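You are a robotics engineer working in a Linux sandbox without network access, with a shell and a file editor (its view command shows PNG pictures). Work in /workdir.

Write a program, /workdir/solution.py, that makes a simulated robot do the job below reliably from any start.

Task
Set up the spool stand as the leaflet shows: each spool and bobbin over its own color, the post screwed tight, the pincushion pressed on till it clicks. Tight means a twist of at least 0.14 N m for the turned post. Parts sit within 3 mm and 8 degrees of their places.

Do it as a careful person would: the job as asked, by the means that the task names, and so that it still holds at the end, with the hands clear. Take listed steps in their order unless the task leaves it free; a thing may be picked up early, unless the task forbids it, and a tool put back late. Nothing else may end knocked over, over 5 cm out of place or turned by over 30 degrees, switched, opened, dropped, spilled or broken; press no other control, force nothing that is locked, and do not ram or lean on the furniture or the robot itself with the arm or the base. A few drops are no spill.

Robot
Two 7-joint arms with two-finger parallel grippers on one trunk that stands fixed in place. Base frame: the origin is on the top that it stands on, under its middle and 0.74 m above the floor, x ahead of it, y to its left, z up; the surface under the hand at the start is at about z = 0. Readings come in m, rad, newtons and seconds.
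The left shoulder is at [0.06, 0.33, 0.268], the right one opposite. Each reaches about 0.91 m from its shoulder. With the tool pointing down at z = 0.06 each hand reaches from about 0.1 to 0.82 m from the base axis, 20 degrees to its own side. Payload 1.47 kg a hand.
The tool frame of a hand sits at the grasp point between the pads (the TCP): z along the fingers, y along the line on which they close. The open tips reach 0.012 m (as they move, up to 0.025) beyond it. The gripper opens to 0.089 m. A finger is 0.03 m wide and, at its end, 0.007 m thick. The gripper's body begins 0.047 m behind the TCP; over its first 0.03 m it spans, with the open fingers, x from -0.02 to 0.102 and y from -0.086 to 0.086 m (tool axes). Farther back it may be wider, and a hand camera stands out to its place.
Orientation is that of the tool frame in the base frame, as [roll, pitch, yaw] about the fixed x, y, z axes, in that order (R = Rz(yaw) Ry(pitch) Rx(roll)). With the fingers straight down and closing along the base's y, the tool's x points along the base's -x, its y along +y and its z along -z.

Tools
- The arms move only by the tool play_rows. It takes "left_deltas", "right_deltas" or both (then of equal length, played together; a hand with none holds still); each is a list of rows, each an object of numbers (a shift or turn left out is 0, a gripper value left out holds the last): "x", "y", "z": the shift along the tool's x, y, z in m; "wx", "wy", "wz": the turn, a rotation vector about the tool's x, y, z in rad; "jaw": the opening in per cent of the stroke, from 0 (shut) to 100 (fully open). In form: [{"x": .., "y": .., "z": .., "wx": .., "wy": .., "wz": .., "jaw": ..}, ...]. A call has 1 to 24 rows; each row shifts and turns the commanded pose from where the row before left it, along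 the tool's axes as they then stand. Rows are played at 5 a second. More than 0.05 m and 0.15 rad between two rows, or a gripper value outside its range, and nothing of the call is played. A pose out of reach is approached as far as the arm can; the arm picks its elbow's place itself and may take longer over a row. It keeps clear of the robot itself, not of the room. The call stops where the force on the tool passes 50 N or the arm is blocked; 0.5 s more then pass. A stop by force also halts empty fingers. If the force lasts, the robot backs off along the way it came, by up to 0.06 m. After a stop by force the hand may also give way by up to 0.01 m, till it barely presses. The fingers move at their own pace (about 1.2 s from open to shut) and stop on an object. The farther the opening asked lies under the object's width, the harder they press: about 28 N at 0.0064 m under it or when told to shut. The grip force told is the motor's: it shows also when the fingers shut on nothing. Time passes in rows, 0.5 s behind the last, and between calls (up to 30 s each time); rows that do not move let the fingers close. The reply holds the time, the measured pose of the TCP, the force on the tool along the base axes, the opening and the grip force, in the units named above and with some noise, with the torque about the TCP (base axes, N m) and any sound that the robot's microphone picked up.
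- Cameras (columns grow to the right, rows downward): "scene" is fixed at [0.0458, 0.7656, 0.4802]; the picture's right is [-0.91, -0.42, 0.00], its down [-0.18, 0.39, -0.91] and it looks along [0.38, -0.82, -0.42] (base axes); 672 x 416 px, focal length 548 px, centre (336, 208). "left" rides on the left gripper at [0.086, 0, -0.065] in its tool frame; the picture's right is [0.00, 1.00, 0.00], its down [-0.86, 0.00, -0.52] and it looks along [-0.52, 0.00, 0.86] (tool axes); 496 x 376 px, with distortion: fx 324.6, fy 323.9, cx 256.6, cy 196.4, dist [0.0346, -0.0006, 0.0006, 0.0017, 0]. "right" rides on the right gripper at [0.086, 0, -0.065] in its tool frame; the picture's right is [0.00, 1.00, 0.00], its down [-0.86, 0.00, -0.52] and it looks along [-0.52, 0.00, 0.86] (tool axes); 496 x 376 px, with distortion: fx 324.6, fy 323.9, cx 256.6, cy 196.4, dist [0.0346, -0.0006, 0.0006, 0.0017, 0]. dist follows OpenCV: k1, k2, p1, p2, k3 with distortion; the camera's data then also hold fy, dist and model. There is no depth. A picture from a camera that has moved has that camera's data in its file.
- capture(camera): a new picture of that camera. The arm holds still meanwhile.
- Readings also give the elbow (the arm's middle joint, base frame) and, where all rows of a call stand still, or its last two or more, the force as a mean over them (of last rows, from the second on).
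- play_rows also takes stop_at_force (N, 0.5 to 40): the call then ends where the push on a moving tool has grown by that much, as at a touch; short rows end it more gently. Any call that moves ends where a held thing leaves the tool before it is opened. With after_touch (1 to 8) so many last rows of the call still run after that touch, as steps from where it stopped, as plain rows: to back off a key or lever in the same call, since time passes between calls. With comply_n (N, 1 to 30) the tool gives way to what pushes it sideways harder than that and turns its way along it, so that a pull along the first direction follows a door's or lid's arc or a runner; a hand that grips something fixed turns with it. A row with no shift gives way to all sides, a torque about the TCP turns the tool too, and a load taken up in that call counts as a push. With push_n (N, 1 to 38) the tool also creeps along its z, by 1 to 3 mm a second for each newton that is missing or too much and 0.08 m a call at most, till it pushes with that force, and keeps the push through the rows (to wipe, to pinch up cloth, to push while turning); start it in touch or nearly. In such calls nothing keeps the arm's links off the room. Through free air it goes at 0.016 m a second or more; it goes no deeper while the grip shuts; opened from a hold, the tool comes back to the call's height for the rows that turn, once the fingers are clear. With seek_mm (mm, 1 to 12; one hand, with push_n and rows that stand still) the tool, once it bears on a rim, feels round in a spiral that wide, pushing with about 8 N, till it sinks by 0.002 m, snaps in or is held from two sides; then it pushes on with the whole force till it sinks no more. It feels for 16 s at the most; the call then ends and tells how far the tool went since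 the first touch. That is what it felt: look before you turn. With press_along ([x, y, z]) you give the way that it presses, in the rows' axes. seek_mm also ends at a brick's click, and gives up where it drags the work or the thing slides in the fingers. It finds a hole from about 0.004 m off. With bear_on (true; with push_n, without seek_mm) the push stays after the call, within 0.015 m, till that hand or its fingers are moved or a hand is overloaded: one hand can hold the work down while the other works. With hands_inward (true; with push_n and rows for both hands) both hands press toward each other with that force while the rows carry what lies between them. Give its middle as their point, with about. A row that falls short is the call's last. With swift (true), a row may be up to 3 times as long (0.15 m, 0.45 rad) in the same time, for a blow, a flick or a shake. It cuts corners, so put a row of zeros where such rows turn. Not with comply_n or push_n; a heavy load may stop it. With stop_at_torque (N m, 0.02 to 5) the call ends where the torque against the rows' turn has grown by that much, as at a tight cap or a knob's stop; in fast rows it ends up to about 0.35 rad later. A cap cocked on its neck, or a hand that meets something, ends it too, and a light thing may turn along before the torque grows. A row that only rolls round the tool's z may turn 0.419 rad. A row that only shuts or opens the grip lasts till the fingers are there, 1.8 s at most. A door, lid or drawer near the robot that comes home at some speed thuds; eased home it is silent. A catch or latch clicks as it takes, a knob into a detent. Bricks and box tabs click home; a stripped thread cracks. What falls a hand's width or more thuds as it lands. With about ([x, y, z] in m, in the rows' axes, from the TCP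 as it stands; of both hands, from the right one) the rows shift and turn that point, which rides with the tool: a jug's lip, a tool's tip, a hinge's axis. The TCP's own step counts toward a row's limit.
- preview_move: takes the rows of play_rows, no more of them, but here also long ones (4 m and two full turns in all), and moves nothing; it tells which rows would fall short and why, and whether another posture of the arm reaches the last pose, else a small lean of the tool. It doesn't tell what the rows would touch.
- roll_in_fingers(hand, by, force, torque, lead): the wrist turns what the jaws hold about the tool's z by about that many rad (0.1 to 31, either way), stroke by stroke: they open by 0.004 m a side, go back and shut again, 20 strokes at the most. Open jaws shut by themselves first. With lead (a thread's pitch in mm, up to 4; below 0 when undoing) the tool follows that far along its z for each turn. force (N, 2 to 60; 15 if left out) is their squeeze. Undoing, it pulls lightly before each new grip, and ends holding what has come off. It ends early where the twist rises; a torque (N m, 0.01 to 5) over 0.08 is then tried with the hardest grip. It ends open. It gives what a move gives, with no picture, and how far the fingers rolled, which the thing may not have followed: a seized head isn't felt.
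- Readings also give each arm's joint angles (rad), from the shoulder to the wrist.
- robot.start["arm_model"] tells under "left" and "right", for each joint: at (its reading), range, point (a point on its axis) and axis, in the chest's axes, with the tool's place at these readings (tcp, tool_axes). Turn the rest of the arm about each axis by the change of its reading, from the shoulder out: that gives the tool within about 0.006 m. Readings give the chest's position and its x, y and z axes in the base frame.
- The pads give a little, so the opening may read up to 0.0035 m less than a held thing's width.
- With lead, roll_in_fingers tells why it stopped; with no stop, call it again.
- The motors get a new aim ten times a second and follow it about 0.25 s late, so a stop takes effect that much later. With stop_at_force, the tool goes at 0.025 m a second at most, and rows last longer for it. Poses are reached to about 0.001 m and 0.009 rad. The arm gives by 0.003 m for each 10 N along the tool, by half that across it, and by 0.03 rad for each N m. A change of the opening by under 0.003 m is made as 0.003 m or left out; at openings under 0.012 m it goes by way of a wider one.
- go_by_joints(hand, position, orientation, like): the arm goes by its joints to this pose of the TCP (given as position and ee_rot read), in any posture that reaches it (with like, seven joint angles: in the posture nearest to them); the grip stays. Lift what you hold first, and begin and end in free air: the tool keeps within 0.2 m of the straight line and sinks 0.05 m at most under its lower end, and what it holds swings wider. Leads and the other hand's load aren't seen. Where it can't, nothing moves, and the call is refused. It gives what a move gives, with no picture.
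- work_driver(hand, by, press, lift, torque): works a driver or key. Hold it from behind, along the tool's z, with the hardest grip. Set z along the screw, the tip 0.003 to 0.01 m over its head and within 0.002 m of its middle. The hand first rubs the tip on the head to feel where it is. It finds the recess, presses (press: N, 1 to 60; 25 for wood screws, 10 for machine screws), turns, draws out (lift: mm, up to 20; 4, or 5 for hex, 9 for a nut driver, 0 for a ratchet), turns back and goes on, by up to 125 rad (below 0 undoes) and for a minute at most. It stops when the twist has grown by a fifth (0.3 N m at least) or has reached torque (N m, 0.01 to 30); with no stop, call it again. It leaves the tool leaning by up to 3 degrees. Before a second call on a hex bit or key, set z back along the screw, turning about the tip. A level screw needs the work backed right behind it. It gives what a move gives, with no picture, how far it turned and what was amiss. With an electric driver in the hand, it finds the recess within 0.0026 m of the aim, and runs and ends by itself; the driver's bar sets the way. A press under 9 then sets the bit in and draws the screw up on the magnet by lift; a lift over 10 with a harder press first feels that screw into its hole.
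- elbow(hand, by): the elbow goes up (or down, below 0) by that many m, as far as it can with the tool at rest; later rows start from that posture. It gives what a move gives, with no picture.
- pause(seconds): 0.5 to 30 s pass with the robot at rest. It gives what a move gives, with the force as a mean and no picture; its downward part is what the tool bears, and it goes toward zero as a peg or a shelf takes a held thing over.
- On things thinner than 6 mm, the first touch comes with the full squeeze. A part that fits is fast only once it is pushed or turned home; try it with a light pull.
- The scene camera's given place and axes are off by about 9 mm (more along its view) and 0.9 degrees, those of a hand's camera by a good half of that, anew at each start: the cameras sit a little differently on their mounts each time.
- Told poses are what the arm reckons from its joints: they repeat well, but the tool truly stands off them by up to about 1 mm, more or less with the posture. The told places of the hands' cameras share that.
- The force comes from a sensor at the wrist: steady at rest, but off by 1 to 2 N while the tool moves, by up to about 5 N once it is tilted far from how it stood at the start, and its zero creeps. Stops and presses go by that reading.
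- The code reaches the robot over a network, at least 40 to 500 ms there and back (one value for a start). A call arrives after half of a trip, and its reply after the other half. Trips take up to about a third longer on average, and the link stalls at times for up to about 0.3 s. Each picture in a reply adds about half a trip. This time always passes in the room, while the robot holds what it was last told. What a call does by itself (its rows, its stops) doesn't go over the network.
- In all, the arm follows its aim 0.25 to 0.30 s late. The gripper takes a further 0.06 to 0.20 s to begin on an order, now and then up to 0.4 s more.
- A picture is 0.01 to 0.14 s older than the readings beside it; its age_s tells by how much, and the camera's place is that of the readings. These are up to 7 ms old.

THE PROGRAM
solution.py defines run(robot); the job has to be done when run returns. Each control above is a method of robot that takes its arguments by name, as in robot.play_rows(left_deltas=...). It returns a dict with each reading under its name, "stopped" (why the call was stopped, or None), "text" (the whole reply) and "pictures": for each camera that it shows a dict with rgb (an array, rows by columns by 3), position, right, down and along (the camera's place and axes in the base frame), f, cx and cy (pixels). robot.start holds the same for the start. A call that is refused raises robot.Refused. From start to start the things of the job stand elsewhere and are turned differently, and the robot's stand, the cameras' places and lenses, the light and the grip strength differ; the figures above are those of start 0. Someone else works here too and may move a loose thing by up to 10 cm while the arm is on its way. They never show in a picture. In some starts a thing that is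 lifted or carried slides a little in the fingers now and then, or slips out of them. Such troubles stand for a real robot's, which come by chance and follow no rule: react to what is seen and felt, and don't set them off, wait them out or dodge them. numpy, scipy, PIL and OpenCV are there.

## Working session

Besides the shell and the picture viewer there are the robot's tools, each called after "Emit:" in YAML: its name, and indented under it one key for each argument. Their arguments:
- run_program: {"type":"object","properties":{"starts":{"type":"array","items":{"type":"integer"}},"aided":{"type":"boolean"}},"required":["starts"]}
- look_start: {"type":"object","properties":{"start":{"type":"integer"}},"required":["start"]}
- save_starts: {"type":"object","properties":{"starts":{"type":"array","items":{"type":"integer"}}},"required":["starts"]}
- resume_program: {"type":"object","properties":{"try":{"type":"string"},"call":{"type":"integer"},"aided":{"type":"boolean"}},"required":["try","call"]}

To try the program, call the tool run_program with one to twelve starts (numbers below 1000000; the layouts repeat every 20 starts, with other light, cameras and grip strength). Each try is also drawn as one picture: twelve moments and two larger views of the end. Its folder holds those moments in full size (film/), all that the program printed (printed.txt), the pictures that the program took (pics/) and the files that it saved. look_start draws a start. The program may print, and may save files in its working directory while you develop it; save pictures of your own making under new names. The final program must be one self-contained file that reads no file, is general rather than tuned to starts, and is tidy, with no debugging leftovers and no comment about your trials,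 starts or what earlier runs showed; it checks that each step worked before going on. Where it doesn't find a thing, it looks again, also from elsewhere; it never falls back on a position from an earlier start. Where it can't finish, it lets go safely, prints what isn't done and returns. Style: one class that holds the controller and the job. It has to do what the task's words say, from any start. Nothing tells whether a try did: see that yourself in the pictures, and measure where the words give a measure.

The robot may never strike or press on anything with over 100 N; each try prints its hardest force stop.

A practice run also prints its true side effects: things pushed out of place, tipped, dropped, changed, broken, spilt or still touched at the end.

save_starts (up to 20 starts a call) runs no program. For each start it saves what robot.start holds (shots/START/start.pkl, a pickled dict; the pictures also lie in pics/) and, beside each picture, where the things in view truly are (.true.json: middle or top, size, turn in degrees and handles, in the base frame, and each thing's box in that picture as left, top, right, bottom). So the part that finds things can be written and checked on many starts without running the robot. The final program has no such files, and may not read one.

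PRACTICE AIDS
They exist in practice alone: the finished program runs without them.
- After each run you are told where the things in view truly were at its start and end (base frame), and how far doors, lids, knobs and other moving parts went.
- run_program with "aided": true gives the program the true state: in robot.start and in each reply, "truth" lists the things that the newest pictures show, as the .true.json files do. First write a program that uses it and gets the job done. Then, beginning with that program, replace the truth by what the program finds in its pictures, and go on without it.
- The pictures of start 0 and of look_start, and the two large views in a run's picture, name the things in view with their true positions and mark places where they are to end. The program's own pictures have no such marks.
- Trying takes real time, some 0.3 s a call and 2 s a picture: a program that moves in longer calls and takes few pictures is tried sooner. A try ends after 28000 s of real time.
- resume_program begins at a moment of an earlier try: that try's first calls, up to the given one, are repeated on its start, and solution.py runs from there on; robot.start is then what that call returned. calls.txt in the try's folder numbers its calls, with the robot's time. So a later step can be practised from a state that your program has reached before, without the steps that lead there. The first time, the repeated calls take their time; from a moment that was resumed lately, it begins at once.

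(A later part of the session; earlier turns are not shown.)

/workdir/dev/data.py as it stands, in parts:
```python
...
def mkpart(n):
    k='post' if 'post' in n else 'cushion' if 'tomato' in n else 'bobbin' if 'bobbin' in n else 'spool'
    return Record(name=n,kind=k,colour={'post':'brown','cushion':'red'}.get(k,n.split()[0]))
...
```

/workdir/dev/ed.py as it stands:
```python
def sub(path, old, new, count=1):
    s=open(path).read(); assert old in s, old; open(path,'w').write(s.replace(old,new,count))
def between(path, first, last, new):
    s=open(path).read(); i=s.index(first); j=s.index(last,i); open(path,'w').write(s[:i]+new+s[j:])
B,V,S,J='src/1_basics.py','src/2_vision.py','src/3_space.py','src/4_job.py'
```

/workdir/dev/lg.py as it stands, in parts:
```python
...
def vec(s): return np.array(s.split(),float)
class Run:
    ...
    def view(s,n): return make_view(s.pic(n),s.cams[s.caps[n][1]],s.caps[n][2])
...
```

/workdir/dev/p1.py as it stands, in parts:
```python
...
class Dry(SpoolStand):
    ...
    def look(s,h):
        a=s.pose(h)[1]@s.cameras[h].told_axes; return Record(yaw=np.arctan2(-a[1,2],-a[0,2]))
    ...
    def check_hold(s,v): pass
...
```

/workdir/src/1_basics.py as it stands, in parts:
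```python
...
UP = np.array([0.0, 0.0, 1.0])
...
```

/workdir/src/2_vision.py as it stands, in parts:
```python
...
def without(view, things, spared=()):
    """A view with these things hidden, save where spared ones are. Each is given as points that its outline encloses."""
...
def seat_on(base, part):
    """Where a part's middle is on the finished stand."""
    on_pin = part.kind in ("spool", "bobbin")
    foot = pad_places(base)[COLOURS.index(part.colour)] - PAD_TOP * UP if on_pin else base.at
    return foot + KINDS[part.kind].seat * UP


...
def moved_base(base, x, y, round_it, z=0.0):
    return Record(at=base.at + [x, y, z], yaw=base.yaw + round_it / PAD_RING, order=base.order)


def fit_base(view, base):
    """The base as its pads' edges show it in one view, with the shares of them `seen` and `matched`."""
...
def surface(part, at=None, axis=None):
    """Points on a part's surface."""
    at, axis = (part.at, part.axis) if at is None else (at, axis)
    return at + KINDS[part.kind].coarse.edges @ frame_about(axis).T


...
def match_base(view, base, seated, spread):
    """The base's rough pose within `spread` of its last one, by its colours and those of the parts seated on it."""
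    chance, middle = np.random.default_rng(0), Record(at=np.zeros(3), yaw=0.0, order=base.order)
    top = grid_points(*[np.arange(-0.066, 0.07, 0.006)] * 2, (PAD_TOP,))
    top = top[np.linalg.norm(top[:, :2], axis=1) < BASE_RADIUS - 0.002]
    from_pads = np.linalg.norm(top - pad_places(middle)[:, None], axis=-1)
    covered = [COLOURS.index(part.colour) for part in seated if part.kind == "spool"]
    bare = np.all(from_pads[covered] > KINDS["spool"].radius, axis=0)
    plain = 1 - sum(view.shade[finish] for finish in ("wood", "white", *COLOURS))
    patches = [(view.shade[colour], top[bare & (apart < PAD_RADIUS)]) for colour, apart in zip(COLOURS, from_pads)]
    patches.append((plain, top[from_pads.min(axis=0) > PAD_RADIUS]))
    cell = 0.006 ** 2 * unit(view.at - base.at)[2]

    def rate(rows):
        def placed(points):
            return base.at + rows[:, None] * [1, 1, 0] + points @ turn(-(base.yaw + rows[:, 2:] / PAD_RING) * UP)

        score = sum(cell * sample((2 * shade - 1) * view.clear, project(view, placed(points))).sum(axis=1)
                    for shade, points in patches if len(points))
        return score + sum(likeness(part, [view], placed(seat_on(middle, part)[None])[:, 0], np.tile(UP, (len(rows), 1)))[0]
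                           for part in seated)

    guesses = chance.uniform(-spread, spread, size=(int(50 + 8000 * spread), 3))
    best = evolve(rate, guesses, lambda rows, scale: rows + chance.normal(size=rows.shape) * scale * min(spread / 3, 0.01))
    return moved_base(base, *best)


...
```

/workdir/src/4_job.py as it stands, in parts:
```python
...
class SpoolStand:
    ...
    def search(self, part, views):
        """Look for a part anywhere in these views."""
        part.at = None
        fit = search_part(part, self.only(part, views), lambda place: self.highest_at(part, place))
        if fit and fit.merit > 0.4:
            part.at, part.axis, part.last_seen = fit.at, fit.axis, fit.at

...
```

```bash
cd /workdir && cat dev/hooks.py dev/p1.py dev/data.py dev/lg.py dev/build.sh dev/dry.sh; cat v/truth.txt | head -30
```

```text
# ======== DEV HOOKS ========
import pickle, time, traceback, functools
np.set_printoptions(suppress=True, linewidth=200)
LOG = open('log.txt', 'w'); TRUE = {}; TAPE = []; DEPTH = [0]; CTL = []
def log(*a): print(' ' * DEPTH[0] + ' '.join(str(x) for x in a), file=LOG, flush=True)
def mm(v): return np.round(np.asarray(v, float) * 1e3, 1)
def tname(p): return {'post': 'turned post', 'cushion': 'tomato pincushion', 'spool': p.colour + ' quilting spool', 'bobbin': p.name}[p.kind]
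def tilt_of(p, a): return np.degrees(np.arccos(np.clip(abs(a[2]) if KINDS[p.kind].reversible else a[2], -1, 1)))
def versus(p, at, axis):
    t = TRUE.get(tname(p))
    s = f'{p.name} at {mm(at)} tilt {tilt_of(p, axis):.0f} az {np.degrees(np.arctan2(axis[1], axis[0])):.0f}'
    return s + (f" | ERR {mm(at - t['centre'])} true tilt {t['tilt']} (#{t['n']})" if t else '')
class Proxy:
    def __init__(s, r):
        s.r, s.start, s.Refused, s.n = r, r.start, r.Refused, 0; s.note(r.start); TAPE.append(r.start)
    def note(s, rep):
        for t in rep.get('truth') or []:
            o = TRUE.get(t['name'])
            if o and np.linalg.norm(np.subtract(o['centre'], t['centre'])) > 0.003 and not (CTL and CTL[0].load and tname(CTL[0].load.part) == t['name']):
                log(f"** {t['name']} moved {o['centre']} (#{o['n']}) -> {t['centre']} tilt {t['tilt']}")
            TRUE[t['name']] = {**t, 'n': s.n}
    def __getattr__(s, name):
        def call(**k):
            s.n += 1
            try: rep = getattr(s.r, name)(**k)
            except s.Refused as e:
                log(f'#{s.n} {name} REFUSED {e}', k); TAPE.append(str(e)); raise
            TAPE.append(rep)
            h = k.get('hand') or k.get('camera') or ('left' if 'left_deltas' in k else 'right' if 'right_deltas' in k else None)
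            if name == 'capture': log(f'#{s.n} capture {h}'); s.note(rep)
            elif h:
                rows = k.get(h + '_deltas', []); o = {a: (np.round(b, 2).tolist() if a == 'press_along' else b) for a, b in k.items() if a not in (h + '_deltas', 'hand', 'position', 'orientation', 'like')}
                extra = [l for l in rep['text'].split('\n') if any(w in l for w in ('heard', 'rolled', 'went since', 'short'))]
                log(f"#{s.n} t{rep['time']:.0f} {name[:4]} {h[0]} {len(rows) or ''} {o or ''} p{mm(rep[h + '_position'])} w{rep[h + '_grip_width'] * 1e3:.1f} F{np.round(rep[h + '_contact_force'], 1)} q{np.round(rep[h + '_joint angles'], 2)}", rep['stopped'] or '', extra or '',
                    'POSTURE OFF' if 'like' in k and np.abs(np.subtract(k['like'], rep[h + '_joint angles'])).max() > 0.2 else '')
            else: log(f"#{s.n} {name} torque", rep['left_torque'], rep['right_torque'])
            return rep
        return call
def wrap(name, after=None):
    f = getattr(SpoolStand, name)
    @functools.wraps(f)
    def g(self, *a, **k):
        log('>', name, *[getattr(x, 'name', x) for x in a if isinstance(x, str) or hasattr(x, 'name')]); DEPTH[0] += 1; t = time.process_time()
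        try:
            r = f(self, *a, **k)
            if after: after(self, r, *a, **k)
            return r
        except Exception as e:
            if not getattr(e, 'told', 0): log('!!', name, repr(e)); e.told = 1
            raise
        finally:
            DEPTH[0] -= 1
    setattr(SpoolStand, name, g)
def a_plan(s, p, part, rests):
    ac = lambda x: np.degrees(np.arccos(np.clip(x, -1, 1)))
    log('NONE' if p is None else p.hand + ' cost %.1f+%.1f lean %2.0f->%2.0f open %.0f hold %s %s drop %.0f %s' % (p.grasp.cost, p.placing.cost, ac(-p.grasp.axes[2, 2]), ac(-p.placing.axes[2, 2]), p.grasp.opening * 1e3, mm(p.grasp.hold.at), np.round(p.grasp.hold.axis, 2), p.placing.drop * 1e3, 'seat' if p.placing.goal.on_stand else 'rest %s %.0f' % (mm(p.placing.goal.at), np.degrees(p.placing.goal.tilt))))
def a_part(s, r, *a):
    p = next(x for x in a if hasattr(x, 'kind')); log(versus(p, p.at, p.axis) if p.at is not None else f'{p.name} NOT FOUND')
def a_hold(s, r, *a):
    if s.load:
        at, ax = s.pose(s.load.hand); log('held', mm(s.load.at), np.round(s.load.axis, 3), versus(s.load.part, at + ax @ s.load.at, ax @ s.load.axis))
def a_base(s, r, *a):
    t = TRUE.get('spool stand base'); log('base', r, mm(s.base.at), '%.2f' % np.degrees(s.base.yaw), t and mm(s.base.at - t['centre'])[:2], *(np.round(s.cameras[x].error * 1e3, 1) for x in a if isinstance(x, str)))
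def a_survey(s, r):
    for b, n in zip(s.boards + [s.leaflet], ('quilting thread board', 'pincushion board', 'spool stand leaflet')):
        t = TRUE.get(n); log(n, mm(b.at), '%.0f %.2f' % (np.degrees(b.yaw), b.score), t and (t['centre'], t['yaw']))
for n, f in dict(survey=a_survey, install=None, plan=a_plan, grip=a_hold, set_down=None, mount=None, thread_on=None, screw_tight=None, press_on=None, press_from_above=None, release=None, confirm=None,
                 inspect=None, recover=None, withdraw=None, calibrate=a_base, check_base=a_base, find_base=a_base, search=a_part, measure=a_part, check_hold=a_hold, sits=lambda s, r, *a: log(r), holds_twist=lambda s, r, *a: log(r)).items():
    if hasattr(SpoolStand, n): wrap(n, f)
def spy(name, fmt):
    f = globals()[name]
    def g(*a, **k):
        r = f(*a, **k)
        if sys._getframe(1).f_locals.get('self') is not None or name == 'settle' and sys._getframe(2).f_code.co_name == 'measure': log(name, fmt(r))
        return r
    globals()[name] = g
import sys
FIT = lambda r: r and f'{mm(r.at)} {np.round(r.axis, 2)} merit {r.merit:.2f} share {r.share:.2f} seen {np.round(r.seen, 2)} matched {np.round(r.matched, 2)}'
for n in ('fit_outline', 'measure_part', 'fit_held', 'search_part'): spy(n, FIT)
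spy('fit_base', lambda r: f'{mm(r.at)} seen {r.seen:.2f} matched {r.matched:.2f}')
def run(robot):
    try:
        CTL.append(SpoolStand(Proxy(robot))); CTL[0].run()
    except Exception:
        traceback.print_exc(file=sys.stdout); log(traceback.format_exc())
    log('cpu %.0f' % time.process_time())
    if not hasattr(robot, 'replay'): pickle.dump(TAPE, open('tape.pkl', 'wb'))
# kinematic dry run of the job on true layouts (no vision)
exec(open('dev/data.py').read())
import traceback
class Fake:
    class Refused(Exception): pass
    def __init__(s,layout):
        s.start=pickle.load(open(f'shots/{layout}/start.pkl','rb')); s.st={k:v for k,v in s.start.items() if k not in('pictures','arm_model')}
        s.arms={h:make_arm(s.start,h) for h in HANDS}; s.n=0; s.width=None
    def put(s,h,q):
        (at,),(ax,),_,_=forward(s.arms[h],q[None]); s.st={**s.st,f'{h}_position':at.tolist(),f'{h}_ee_rot':Rotation.from_matrix(ax).as_euler('xyz').tolist(),f'{h}_joint angles':q.tolist(),'stopped':None,'text':'snap'}
    def go_by_joints(s,hand,position,orientation,like):
        s.n+=1; s.put(hand,np.array(like)); return s.st
    def play_rows(s,left_deltas=None,right_deltas=None,**o):
        s.n+=1; h='left' if left_deltas else 'right'; q=np.array(s.st[f'{h}_joint angles']); (at,),(ax,),_,_=forward(s.arms[h],q[None])
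        for r in left_deltas or right_deltas:
            at=at+ax@[r.get(k,0) for k in 'xyz']; ax=ax@turn([r.get('w'+k,0) for k in 'xyz'])
            (q,),(ok,)=inverse(s.arms[h],at[None],ax[None],q[None],rounds=12)
            if not ok and VERB: print('   !! row unreachable',np.round(at,3),np.round(q,2))
            if 'jaw' in r: s.st={**s.st,f'{h}_grip_width':r['jaw']/100*STROKE if r['jaw'] else s.width}
        s.put(h,q); return s.st
class Dry(SpoolStand):
    def survey(s):
        T=truth(s.layout); rng=np.random.default_rng(s.seed)
        b=T['spool stand base']; s.base=Record(at=np.array(b['centre'])*[1,1,0],yaw=rng.uniform(0,6.3),order=1)
        l=T['spool stand leaflet']; yaw=np.radians(l['yaw']+90); s.leaflet=Record(at=np.array(l['centre'])*[1,1,0]-0.0965*heading(yaw),yaw=yaw)
        s.boards=[Record(at=np.array(T[n]['centre'])*[1,1,0],yaw=np.radians(T[n]['yaw']),size=z) for n,z in zip(('quilting thread board','pincushion board'),BOARD_SIZES)]
        for p in s.parts:
            t=T.get({'post':'turned post','cushion':'tomato pincushion','spool':p.colour+' quilting spool','bobbin':p.name}[p.kind])
            if t is None: p.done=True; p.at=s.seat(p); continue
            pass; ti=np.radians(t['tilt']); p.at=np.array(t['centre'])
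            az=np.radians(t['yaw']) if p.kind=='post' else rng.uniform(0,6.3)
            if 10<t['tilt']<60:
                bd=s.boards[0]; loc=(p.at-bd.at)@turn(bd.yaw*UP); k=np.argmax(np.abs(loc[:2])-np.divide(bd.size,2)); az=bd.yaw+k*np.pi/2+(loc[k]<0)*np.pi
            p.axis=np.sin(ti)*heading(az)+np.cos(ti)*UP; p.at[2]=max(p.at[2],hang(p.kind,p.axis)); p.last_seen=p.at
        s.park('right'); s.park('left')
    def install(s,p):
        if not p.done: super().install(p)
    def look(s,h):
        a=s.pose(h)[1]@s.cameras[h].told_axes; return Record(yaw=np.arctan2(-a[1,2],-a[0,2]))
    def measure(s,h,p):
        v=[]
        for _ in range(2): v.append(s.look_at(h,p.at,[x.yaw for x in v],part=p))
        return v
    def grip(s,hand,part,grasp,views):
        s.robot.width=held_width(part.kind,grasp.hold.axis); s.park(s.other(hand))
        s.travel(hand,grasp.at+HOVER*UP,grasp.axes,grasp.joints,grasp.opening); s.glide(hand,grasp.at); s.set_jaws(hand,0)
        s.load=Record(hand=hand,part=part,at=grasp.hold.at,axis=grasp.hold.axis); part.last_seen,part.at=part.at,None
    def plan(s,part,goals):
        t=time.process_time(); p=super().plan(part,goals); ac=lambda x: np.degrees(np.arccos(np.clip(x,-1,1)))
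        if VERB or p is None or p.cost>3 and not(part.kind=='post' and p.cost<6.5 and p.placing.goal.tilt==0):
            print('  ',part.name.ljust(13),'tilt %3.0f'%ac(part.axis[2]),'NONE' if p is None else p.hand[0]+' cost %.1f+%.1f lean %2.0f->%2.0f open %.0f hold %s drop %.0f %s'%(p.grasp.cost,p.placing.cost,ac(-p.grasp.axes[2,2]),ac(-p.placing.axes[2,2]),p.grasp.opening*1e3,np.round(p.grasp.hold.at[::2]*1e3),p.placing.drop*1e3,'seat' if p.placing.goal.on_stand else 'rest %s %.0f'%(np.round(p.placing.goal.at,2),np.degrees(p.placing.goal.tilt))),'%.0fs'%(time.process_time()-t))
        return p
    def set_down(s,h,p,pl):
        super().set_down(h,p,pl)
        if 0<pl.goal.tilt<0.8: p.at=pl.goal.at+(KINDS[p.kind].half-hang(p.kind,pl.way))*UP; p.axis=UP
    def check_hold(s,v): pass
    def check_base(s,v): return True
    def sits(s,p,v): return True
    def screw_tight(s,*a): s.load=None; a[1].at,a[1].axis=s.seat(a[1]),UP
    def press_on(s,*a): pass
TRIES=5
VERB=len(sys.argv)>3
for L in eval(sys.argv[1]):
    r=Fake(L); d=Dry(r); d.layout=L; d.seed=int(sys.argv[2])*100+L; t=time.time(); print('== layout',L)
    try: d.run()
    except Exception: traceback.print_exc()
    print('   calls',r.n,'time %.0f'%(time.time()-t),flush=True)
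import pickle,glob,sys,os,time
sys.path.insert(0,'dev')
from mont import mont
for f in sorted(glob.glob('src/*.py')): exec(compile(open(f).read(),f,'exec'))
RUNS=sorted(glob.glob('runs/009_*')+glob.glob('runs/010_*'))
def shots(r): return pickle.load(open(r+'/shots.pkl','rb'))
def meta(r): return pickle.load(open(r+'/meta.pkl','rb'))
def truth(layout):
    import json
    T={}
    for c in ('scene','left','right'):
        for t in json.load(open(f'shots/{layout}/pics/000_{c}.true.json'))['things']: T[t['name']]=t
    return T
np.set_printoptions(suppress=True,linewidth=170)
CAMERA_AT = np.array([0.0858, 0.0, -0.0651])
CAMERA_AXES = Rotation.from_matrix(np.array([[0.0, -0.8563, -0.5165], [1.0, 0.0, 0.0], [0.0, -0.5165, 0.8563]])).as_matrix()
def load(r,errors=None):
    S=shots(r); cams={}
    for h in HANDS:
        cams[h]=Record(told_at=CAMERA_AT,told_axes=CAMERA_AXES,error=np.zeros(6) if errors is None else errors[h],white=white_of([s['pic'] for s in S if s['cam']==h and s['tag']=='survey']))
    V=[]
    for s in S:
        v=make_view(s['pic'],cams[s['cam']],s['state'][s['cam']+'_grip_width']); v.hand=s['cam']; v.tag=s['tag']; v.truth=s['truth']; V.append(v)
    return V,cams
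PAL=dict(red=(0,0,255),yellow=(0,255,255),blue=(255,80,0),green=(0,200,0),brown=(200,0,200),wood=(90,130,160),white=(255,255,255),black=(60,60,60))
def paint(v):
    im=sum(v.shade[k][...,None]*np.array(c) for k,c in PAL.items())
    return np.clip(im*(0.4+0.6*v.clear[...,None]),0,255).astype(np.uint8)
def bgr(v,g=0.75): return (255*np.clip(v.rgb[:,:,::-1]/255,0,1)**g).astype(np.uint8).copy()
def mkpart(n):
    k='post' if 'post' in n else 'cushion' if 'tomato' in n else 'bobbin' if 'bobbin' in n else 'spool'
    return Record(name=n,kind=k,colour={'post':'brown','cushion':'red'}.get(k,n.split()[0]))
PARTS=['tomato pincushion','turned post']+[c+' quilting spool' for c in COLOURS]+[c+' bobbin' for c in COLOURS]
def overlay(v,kind,at,axis,half=0.04,size=240,guess=None):
    c=project(v,at); R=half*v.lens[0,0]/((at-v.at)@v.axes[:,2]); k=size/2/R
    M=np.array([[k,0,size/2-k*c[0]],[0,k,size/2-k*c[1]]]); im=cv2.warpAffine(bgr(v,0.6),M,(size,size),flags=cv2.INTER_CUBIC)
    hid=cv2.warpAffine(v.clear,M,(size,size)); im=(im*(0.6+0.4*hid[...,None])).astype(np.uint8)
    for (a,b,col) in ([(guess.at,guess.axis,(255,0,255))] if guess else [])+[(at,axis,(0,255,0))]:
        p,_=contour(kind,v,a,b)
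        for u in project(v,a+p@frame_about(b).T): cv2.circle(im,tuple(np.round(M[:,:2]@u+M[:,2]).astype(int).tolist()),0,col,-1)
    return im
exec(open('dev/data.py').read())
import re,json
from PIL import Image
def vec(s): return np.array(s.split(),float)
class Run:
    def __init__(s,r):
        s.r=r; s.lines=open(r+'/log.txt').read().split('\n'); files=sorted(f for f in glob.glob(r+'/pics/*.png') if not os.path.basename(f).startswith('000'))
        files.sort(key=lambda f:int(os.path.basename(f).split('_')[0]))
        s.caps={}; W={h:STROKE for h in HANDS}; s.err={}; s.holds=[]; cal=None; held=None
        for i,l in enumerate(s.lines):
            m=re.search(r'#(\d+) t\d+ (\w+) (\w) .* w([\d.]+) F',l)
            if m: W[{'l':'left','r':'right'}[m.group(3)]]=float(m.group(4))/1e3
            m=re.search(r'#(\d+) capture (\w+)',l)
            if m: last=int(m.group(1)); s.caps[last]=(files[len(s.caps)],m.group(2),W[m.group(2)])
            m=re.search(r'> calibrate (\w+)',l)
            if m: cal=m.group(1)
            if cal and l.strip().startswith('base None'): s.err[cal]=vec(l[l.rindex('[')+1:-1])/1e3; cal=None
            m=re.search(r'held \[([^\]]*)\] \[([^\]]*)\] (.*) at \[([^\]]*)\].*ERR \[([^\]]*)\] true tilt (\d+) \(#(\d+)',l)
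            if m and 'fit_held' not in l:
                new=Record(at=vec(m.group(1))/1e3,axis=unit(vec(m.group(2))),name=m.group(3),true=(vec(m.group(4))-vec(m.group(5)))/1e3,tilt=int(m.group(6)),n=last,fresh=int(m.group(7))==last)
                if 'fit_held' in s.lines[i-1]: new.prior=held; s.holds.append(new)
                else: held=new
        s.cams={h:Record(told_at=CAMERA_AT,told_axes=CAMERA_AXES,error=s.err.get(h,np.zeros(6)),white=white_of([s.pic(n) for n in [n for n in s.caps if s.caps[n][1]==h][:3]])) for h in HANDS}
    def pic(s,n):
        f=s.caps[n][0]; p={k:np.array(v) if isinstance(v,list) else v for k,v in json.load(open(f[:-4]+'.json')).items()}; p['rgb']=np.array(Image.open(f).convert('RGB')); return p
    def view(s,n): return make_view(s.pic(n),s.cams[s.caps[n][1]],s.caps[n][2])
def part_named(n): return mkpart({'pincushion':'tomato pincushion'}.get(n,n))
def draw(v,kind,poses):
    im=bgr(v,0.6); im=(im*(0.7+0.3*v.clear[...,None])).astype(np.uint8)
    for (a,b),col in zip(poses,((255,0,255),(0,255,0),(255,255,0))):
        p,_=contour(kind,v,a,b)
        for u in project(v,a+p@frame_about(b).T): cv2.circle(im,tuple(np.round(u).astype(int).tolist()),0,col,-1)
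    return im
#!/bin/bash
# build.sh [dev]  -> solution.py (with the logging hooks if "dev")
cd /workdir; cat src/*.py > solution.py
[ "$1" = dev ] && cat dev/hooks.py >> solution.py
python -m py_compile solution.py && wc -l solution.py
(timeout 570 python dev/p1.py "range(0,10)" $1 2>&1| grep -v "in place\|is set up" > v/o1.txt &  timeout 570 python dev/p1.py "range(10,20)" $1 2>&1| grep -v "in place\|is set up" > v/o2.txt; wait) ; cat v/o1.txt v/o2.txt | uniq | grep -v calls
== 0 [0.3832, 0.3042, 0.289] [0.4561, -0.0786, 0.2727] [0.0458 0.7656 0.4802]
   spool stand base       0.361 -0.016 0.041 | 0.142 0.142 0.081 | -109 0
   red quilting spool     0.215 0.131 0.015 | 0.03 0.03 0.042 | 87 90
   red bobbin             0.416 0.281 0.011 | 0.02 0.02 0.012 | -82 36
   yellow quilting spool  0.335 0.244 0.029 | 0.03 0.03 0.042 | 100 0
   yellow bobbin          0.256 0.289 0.014 | 0.02 0.02 0.012 | 84 0
   blue quilting spool    0.44 0.216 0.015 | 0.03 0.03 0.042 | 95 90
   blue bobbin            0.244 0.199 0.011 | 0.02 0.02 0.012 | 105 35
   turned post            0.374 -0.225 0.02 | 0.028 0.027 0.099 | 114 94
   tomato pincushion      0.288 -0.229 0.032 | 0.052 0.052 0.048 | -105 0
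   spool stand leaflet    0.602 0.014 0.133 | 0.42 0.193 0.265 | -96 0
   quilting thread board  0.33 0.21 0.004 | 0.22 0.16 0.008 | -90 0
   pincushion board       0.32 -0.218 0.004 | 0.16 0.16 0.008 | -84 0
== 1 [0.3502, 0.1756, 0.3294] [0.4314, -0.168, 0.2679] [-0.0801 -0.1607  0.9907]
   spool stand base       0.29 -0.11 0.041 | 0.142 0.142 0.081 | -90 0
   red quilting spool     0.17 0.03 0.015 | 0.03 0.03 0.042 | -88 90
   red bobbin             0.213 0.13 0.014 | 0.02 0.02 0.012 | -38 0
   yellow quilting spool  0.302 0.135 0.029 | 0.03 0.03 0.042 | 131 0
   yellow bobbin          0.228 0.068 0.014 | 0.02 0.02 0.012 | -112 0
   blue quilting spool    0.256 0.011 0.029 | 0.03 0.03 0.042 | 119 0
   blue bobbin            0.356 0.234 0.01 | 0.02 0.02 0.012 | -23 90
   turned post            0.343 -0.248 0.021 | 0.028 0.027 0.099 | 7 90
   tomato pincushion      0.252 -0.238 0.032 | 0.052 0.052 0.048 | -174 0
   spool stand leaflet    0.532 -0.237 0.133 | 0.42 0.193 0.265 | -93 0
   pincushion board       0.289 -0.301 0.004 | 0.16 0.16 0.008 | -89 0
   quilting thread board  0.28 0.11 0.004 | 0.22 0.16 0.008 | -90 0
== 2 [0.403, 0.228, 0.3352] [0.3671, -0.1364, 0.3408] [ 0.2336 -0.9075  0.3355]
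   spool stand base       0.323 -0.076 0.041 | 0.142 0.142 0.081 | -83 0
   red quilting spool     0.318 0.132 0.029 | 0.03 0.03 0.042 | -51 0
   red bobbin             0.319 0.277 0.01 | 0.02 0.02 0.012 | -38 32
```

```bash
cd /workdir && cat > /tmp/e.py <<'EOF'
exec(open('dev/ed.py').read())
sub('dev/p1.py',"def check_hold(s,v): pass","def check_hold(s,h): return s.look(h)")
sub('dev/p1.py',"'stopped':None,'text':'snap'}","'stopped':None,'text':'snap',f'{h}_contact_force':[0,0,0]}")
sub('dev/data.py',"Record(name=n,kind=k,","Record(at=None,axis=UP,name=n,kind=k,")
sub('dev/hooks.py',"    if not hasattr(robot, 'replay'): pickle.dump(TAPE, open('tape.pkl', 'wb'))\n","")
EOF
python /tmp/e.py; sed -i 's/; TAPE.append(r.start)//; s/; TAPE.append(str(e))//; /^            TAPE.append(rep)$/d' dev/hooks.py; grep -n TAPE dev/hooks.py; ls runs; grep -n "> check_base\|^ *base \|fit_base\|> confirm\|> inspect" runs/011_start0/log.txt | head -80; df -h /workdir | tail -1
```

```text
6:LOG = open('log.txt', 'w'); TRUE = {}; TAPE = []; DEPTH = [0]; CTL = []
002_start0
003_start0
004_start0
005_start0
006_start0
007_start0
008_start0
009_start24
009_start28
010_start22
010_start25
010_start26
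010_start29
010_start30
010_start31
010_start33
010_start36
010_start38
011_start0
011_start21
011_start24
28:  base None [361.3 -16.7   0. ] 101.10 [ 0.3 -0.7] [  1.8   1.3 -11.2   2.  -10.6   7.1]
41:  base None [359.9 -17.2   0. ] 101.08 [-1.1 -1.2] [ 4.1  1.5 -0.8  6.4 -4.1 -2.5]
137:  > check_base
138:   fit_base [361.3 -16.5  -0. ] seen 0.78 matched 0.92
139:   base True [361.3 -16.5  -0. ] 101.06 [ 0.3 -0.5]
161:  > confirm right post
202:  > check_base
203:   fit_base [360.9 -16.1   0. ] seen 0.86 matched 0.82
204:   base True [360.9 -16.1   0. ] 100.83 [-0.1 -0.1]
214:  > confirm left red spool
322:  > check_base
323:   fit_base [361.2 -15.9   0.2] seen 0.86 matched 0.82
324:   base True [361.2 -15.9   0.2] 100.72 [0.2 0.1]
334:  > confirm left red spool
389:  > check_base
390:   fit_base [360.3 -17.1   0.1] seen 0.89 matched 0.95
391:   base True [360.3 -17.1   0.1] 100.83 [-0.7 -1.1]
401:  > confirm left red spool
436:  > check_base
437:   fit_base [359.7 -17.8   0.3] seen 0.78 matched 0.90
438:   base True [359.7 -17.8   0.3] 100.80 [-1.3 -1.8]
449:  > confirm left yellow spool
510:  > check_base
511:   fit_base [356.9 -17.3   0.2] seen 0.69 matched 0.79
512:   base True [356.9 -17.3   0.2] 96.52 [-0.1 -0.3]
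522:  > confirm right yellow spool
964:  > check_base
965:   fit_base [354.9 -18.5  -0.2] seen 0.46 matched 0.80
966:   base True [354.9 -18.5  -0.2] 95.51 [-0.1 -1.5]
976:  > confirm left red bobbin
1015:  > check_base
1016:   fit_base [355.6 -17.5   0.2] seen 0.56 matched 0.77
1017:   base True [355.6 -17.5   0.2] 95.61 [ 0.6 -0.5]
1025:  > confirm right yellow bobbin
1066:  > check_base
1067:   fit_base [354.4 -18.2  -0.8] seen 0.60 matched 0.88
1068:   base True [354.4 -18.2  -0.8] 95.61 [-0.6 -1.2]
1109: > confirm right pincushion
1114:> inspect
1118: > check_base
1119:  fit_base [355.3 -16.8   0.6] seen 0.73 matched 0.95
1120:  base True [355.3 -16.8   0.6] 95.60 [0.3 0.2]
1123: > check_base
1124:  fit_base [355.4 -18.1  -0.2] seen 0.62 matched 0.92
1125:  base True [355.4 -18.1  -0.2] 95.65 [ 0.4 -1.1]
1128: > check_base
1129:  fit_base [355.5 -17.4  -0.2] seen 0.57 matched 0.96
1130:  base True [355.5 -17.4  -0.2] 95.80 [ 0.5 -0.4]
/dev/vda        252G  2.0G   80G   3% /
```

```bash
cd /workdir && timeout 500 python dev/p1.py "[0,8]" 1 v 2>&1 | tail -60
```

```text
== layout 0
   post          tilt  94 r cost 3.1+0.4 lean 26->68 open 39 hold [29.  7.] drop 0 rest [ 0.37 -0.17  0.06] 0 2s
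   post          tilt   0 r cost 0.1+0.0 lean  0-> 0 open 39 hold [ 0. 55.] drop 0 seat 0s
The post is in place.
   red spool     tilt  90 l cost 1.9+0.4 lean 52->38 open 43 hold [-3. 20.] drop 0 seat 8s
The red spool is in place.
   yellow spool  tilt   0 l cost 0.1+0.2 lean  8-> 8 open 43 hold [-0. 22.] drop 0 seat 4s
The yellow spool is in place.
   blue spool    tilt  90 l cost 2.3+0.3 lean 60->30 open 43 hold [-3. 22.] drop 0 seat 9s
The blue spool is in place.
   red bobbin    tilt  36 l cost 1.9+0.4 lean 36-> 0 open 33 hold [12. 22.] drop 0 seat 10s
The red bobbin is in place.
   yellow bobbin tilt   0 l cost 2.1+0.4 lean 15->15 open 33 hold [12. 22.] drop 0 seat 4s
The yellow bobbin is in place.
   blue bobbin   tilt  35 l cost 2.5+0.6 lean 10->45 open 33 hold [12. 22.] drop 0 seat 14s
The blue bobbin is in place.
   pincushion    tilt   0 l cost 0.2+0.1 lean  0-> 0 open 64 hold [ 0. 16.] drop 0 seat 0s
The pincushion is in place.
The spool stand is set up.
   calls 163 time 60
== layout 8
   post          tilt  90 r cost 3.8+0.1 lean 60->30 open 39 hold [-23.  -8.] drop 0 rest [ 0.36 -0.41  0.05] 0 1s
   !! row unreachable [ 0.277 -0.345  0.053] [-1.63 -0.01  0.7   2.93  1.05  1.15 -2.9 ]
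   !! row unreachable [ 0.277 -0.345  0.053] [-2.55  0.07  1.59  2.95  1.01  1.08 -2.9 ]
   !! row unreachable [ 0.277 -0.345  0.07 ] [-2.84  0.28  1.8   2.97  0.8   0.97 -2.72]
   !! row unreachable [ 0.277 -0.345  0.086] [-2.9   0.44  1.8   2.97  0.61  0.94 -2.54]
   !! row unreachable [ 0.277 -0.345  0.102] [-2.9   0.57  1.8   2.97  0.49  0.91 -2.39]
   post          tilt   0 r cost 0.1+0.1 lean  0-> 0 open 39 hold [ 0. 55.] drop 0 seat 0s
The post is in place.
   red spool     tilt   0 l cost 0.1+0.2 lean  8-> 8 open 43 hold [-0. 22.] drop 0 seat 6s
The red spool is in place.
   yellow spool  tilt   0 l cost 0.1+0.3 lean  8-> 8 open 43 hold [-0. 22.] drop 0 seat 6s
The yellow spool is in place.
   blue spool    tilt   0 l cost 0.1+0.3 lean  8-> 8 open 43 hold [-0. 22.] drop 0 seat 6s
The blue spool is in place.
   red bobbin    tilt   0 r cost 1.2+0.5 lean  0-> 0 open 33 hold [-0. 22.] drop 0 seat 3s
The red bobbin is in place.
   yellow bobbin tilt  90 l cost 2.0+0.1 lean 45-> 7 open 33 hold [-12.  19.] drop 0 rest [0.27 0.11 0.02] 38 11s
   yellow bobbin tilt   0 l cost 1.2+0.4 lean  0-> 0 open 33 hold [-0. 22.] drop 0 seat 3s
The yellow bobbin is in place.
   blue bobbin   tilt   0 l cost 1.2+0.5 lean  0-> 0 open 33 hold [-0. 22.] drop 0 seat 3s
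The blue bobbin is in place.
   pincushion    tilt  77 l cost 3.4+1.0 lean 15->75 open 64 hold [-3. 16.] drop 0 rest [ 0.28 -0.26  0.03] 0 4s
   pincushion    tilt   0 l cost 0.3+0.1 lean  0-> 0 open 64 hold [ 0. 16.] drop 0 seat 0s
The pincushion is in place.
The spool stand is set up.
   calls 208 time 55
```

```bash
cd /workdir && cat > dev/b1.py <<'EOF'
exec(open('dev/lg.py').read())
R=Run('runs/011_start0'); rng=np.random.default_rng(1)
last=None; done=[]
for i,l in enumerate(R.lines):
    m=re.search(r'#(\d+) capture',l)
    if m: last=int(m.group(1))
    m=re.search(r'base True \[([^\]]*)\] ([-\d.]+)',l)
    if m and i>430:
        base=Record(at=vec(m.group(1))/1e3,yaw=np.radians(float(m.group(2))),order=1)
        v=R.view(last)
        names=[n for n,k in (('turned post',161),('red quilting spool',401),('yellow quilting spool',522),('blue quilting spool',900),('red bobbin',976),('yellow bobbin',1025),('blue bobbin',1080),('tomato pincushion',1109)) if k<i]
        seated=[mkpart(n) for n in names]
        best=None
        for o in (1,-1):
            base.order=o; f=fit_base(v,base)
            if best is None or f.matched>best[1]: best=(o,f.matched)
        base.order=best[0]
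        for spread,off in ((0.015,0.01),(0.14,0.09)):
            for rep in range(2):
                d=rng.uniform(-off,off,3); g=moved_base(base,*d); t=time.time()
                g=match_base(v,g,seated,spread); t=time.time()-t; e0=(g.at-base.at)[:2]*1e3; a0=np.degrees(np.angle(np.exp(1j*(g.yaw-base.yaw))))
                for _ in range(2): g=fit_base(without(v,[surface(p,seat_on(g,p),UP) for p in seated]),g)
                print(last,len(seated),spread,'rough',np.round(e0,1),'%.1f'%a0,'fine',np.round((g.at-base.at)*1e3,1),'%.1f'%np.degrees(np.angle(np.exp(1j*(g.yaw-base.yaw)))),'seen %.2f matched %.2f  %.1fs'%(g.seen,g.matched,t))
EOF
python dev/b1.py
```

```text
246 2 0.015 rough [-0.5 -1.7] 0.3 fine [ 0.  -0.   0.1] -0.0 seen 0.82 matched 0.84  0.2s
246 2 0.015 rough [-0.5 -1.7] 0.4 fine [ 0. -0. -0.] 0.0 seen 0.82 matched 0.83  0.2s
246 2 0.14 rough [181.3 111.8] 67.8 fine [179.3 105.1  -0.4] 63.9 seen 0.33 matched 0.27  0.3s
246 2 0.14 rough [-0.2 -1.3] 0.3 fine [ 0. -0.  0.] 0.0 seen 0.82 matched 0.84  0.3s
288 2 0.015 rough [1.4 2.1] -0.9 fine [-0.   0.1 -0. ] -0.0 seen 0.72 matched 0.78  0.2s
288 2 0.015 rough [1.4 2.1] -1.0 fine [-0.   0.1 -0. ] -0.0 seen 0.72 matched 0.78  0.2s
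288 2 0.14 rough [1.5 2. ] -0.7 fine [-0.   0.1 -0. ] -0.0 seen 0.72 matched 0.78  0.3s
288 2 0.14 rough [1.1 2. ] -0.7 fine [-0.   0.1  0. ] -0.0 seen 0.72 matched 0.79  0.3s
589 4 0.015 rough [ 1.9 -1.3] 1.5 fine [-0.1 -0.  -0.1] -0.0 seen 0.34 matched 0.77  0.3s
589 4 0.015 rough [ 2.  -1.2] 1.6 fine [-0.1 -0.  -0.1] -0.0 seen 0.34 matched 0.77  0.3s
589 4 0.14 rough [ 2.1 -1.3] 1.4 fine [-0.1 -0.  -0.1] -0.0 seen 0.34 matched 0.77  0.5s
589 4 0.14 rough [ 0.4 -4. ] -120.0 fine [-2.1  0.3 -1.8] -121.9 seen 0.35 matched 0.74  0.4s
617 5 0.015 rough [ 0.2 -0.4] 1.1 fine [-0.1 -0.  -0.1] 0.0 seen 0.42 matched 0.82  0.3s
617 5 0.015 rough [ 0.1 -0.4] 1.1 fine [-0.1 -0.  -0.1] 0.0 seen 0.42 matched 0.81  0.4s
617 5 0.14 rough [-0.1 -0.4] 1.3 fine [-0.1 -0.  -0.1] 0.0 seen 0.42 matched 0.79  0.5s
617 5 0.14 rough [ 0.4 -0.5] 0.9 fine [-0.1 -0.  -0.1] 0.0 seen 0.42 matched 0.81  0.5s
642 6 0.015 rough [ 0.9 -0.1] -1.7 fine [ 0.  -0.  -0.1] -0.1 seen 0.51 matched 0.88  0.4s
642 6 0.015 rough [ 0.8 -0.2] -1.6 fine [ 0.  -0.  -0.1] -0.1 seen 0.51 matched 0.89  0.4s
642 6 0.14 rough [-168.8 -180.9] -83.8 fine [-168.8 -180.9    0.8] -83.8 seen 0.00 matched 0.00  0.6s
642 6 0.14 rough [191.5 163.3] 46.7 fine [191.5 163.3   0.8] 46.7 seen 0.00 matched 0.00  0.6s
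670 8 0.015 rough [-0.1  1.3] 1.1 fine [-0.  -0.2 -0.5] 0.1 seen 0.57 matched 0.97  0.5s
670 8 0.015 rough [0.  0.9] 0.8 fine [-0.  -0.2 -0.5] 0.1 seen 0.57 matched 0.97  0.5s
670 8 0.14 rough [0.2 1.1] 1.0 fine [-0.  -0.2 -0.5] 0.1 seen 0.57 matched 0.96  0.7s
670 8 0.14 rough [-0.2  0.6] 0.7 fine [-0.  -0.2 -0.5] 0.1 seen 0.57 matched 0.95  0.7s
672 8 0.015 rough [ 1.8 -1. ] 3.1 fine [ 0.  0. -0.] 0.0 seen 0.49 matched 0.96  0.5s
672 8 0.015 rough [ 1.9 -0.9] 3.2 fine [-0.  0. -0.] 0.0 seen 0.49 matched 0.95  0.5s
672 8 0.14 rough [ 2.  -1.3] 2.6 fine [0. 0. 0.] 0.0 seen 0.49 matched 0.97  0.7s
672 8 0.14 rough [ 1.9 -1. ] 3.2 fine [0. 0. 0.] 0.0 seen 0.49 matched 0.94  0.7s
674 8 0.015 rough [ 0.8 -2. ] 0.3 fine [-0.  -0.  -0.1] 0.0 seen 0.44 matched 0.98  0.5s
674 8 0.015 rough [ 1. -2.] 0.4 fine [-0.1  0.  -0.2] 0.1 seen 0.43 matched 0.99  0.5s
674 8 0.14 rough [ 1.2 -3.6] -124.9 fine [-2.7 -3.7  0.2] -125.5 seen 0.26 matched 0.10  0.7s
674 8 0.14 rough [ 0.7 -2.1] 0.5 fine [-0.1 -0.  -0.1] 0.1 seen 0.42 matched 0.99  0.7s
```

```bash
cd /workdir && sed -i 's/size=(int(50 + 8000 \* spread), 3))/size=(int(100 + 600000 * spread ** 2), 3))/' src/2_vision.py && python dev/b1.py | grep " 0.14 "
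```

```text
246 2 0.14 rough [-0.6 -1.7] 0.2 fine [ 0. -0. -0.] -0.0 seen 0.82 matched 0.86  1.6s
246 2 0.14 rough [-0.5 -1.5] 0.1 fine [ 0. -0. -0.] -0.0 seen 0.82 matched 0.83  1.2s
288 2 0.14 rough [1.6 2.1] -0.6 fine [-0.   0.1 -0. ] -0.0 seen 0.72 matched 0.77  1.3s
288 2 0.14 rough [-0.7  0.7] 1.4 fine [-0.   0.1 -0. ] -0.0 seen 0.72 matched 0.78  1.5s
589 4 0.14 rough [ 1.9 -1.3] 1.5 fine [-0.1 -0.  -0.1] -0.0 seen 0.34 matched 0.77  2.4s
589 4 0.14 rough [ 1.9 -1.3] 1.1 fine [-0.1 -0.  -0.1] -0.0 seen 0.34 matched 0.75  2.1s
617 5 0.14 rough [-0.4 -0.6] 1.3 fine [-0.1 -0.  -0.1] 0.0 seen 0.42 matched 0.81  2.4s
617 5 0.14 rough [ 0.1 -0.5] 1.0 fine [-0.1 -0.  -0.1] 0.0 seen 0.42 matched 0.81  2.5s
642 6 0.14 rough [ 0.7 -0.3] -1.6 fine [ 0.  -0.  -0.1] -0.1 seen 0.50 matched 0.88  3.1s
642 6 0.14 rough [0.8 0.1] -1.3 fine [ 0.  -0.  -0.1] -0.1 seen 0.51 matched 0.89  2.9s
670 8 0.14 rough [-0.1  1.2] 1.5 fine [-0.  -0.2 -0.5] 0.1 seen 0.57 matched 0.97  3.4s
670 8 0.14 rough [-0.3  1.4] 1.2 fine [-0.  -0.2 -0.5] 0.1 seen 0.57 matched 0.96  3.3s
672 8 0.14 rough [ 1.8 -1. ] 3.4 fine [ 0.  0. -0.] 0.0 seen 0.49 matched 0.97  3.4s
672 8 0.14 rough [ 2.  -0.6] 3.4 fine [-0.   0.  -0.1] 0.0 seen 0.49 matched 0.96  3.2s
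674 8 0.14 rough [ 0.8 -2.3] 0.3 fine [-0.1  0.  -0.2] 0.1 seen 0.43 matched 0.99  3.3s
674 8 0.14 rough [ 1.  -2.1] 0.3 fine [-0.1  0.  -0.2] 0.1 seen 0.43 matched 0.98  3.3s
```

```bash
cd /workdir && bash dev/build.sh dev && rm -rf src_012 && cp -r src src_012
```

```text
1931 solution.py
```

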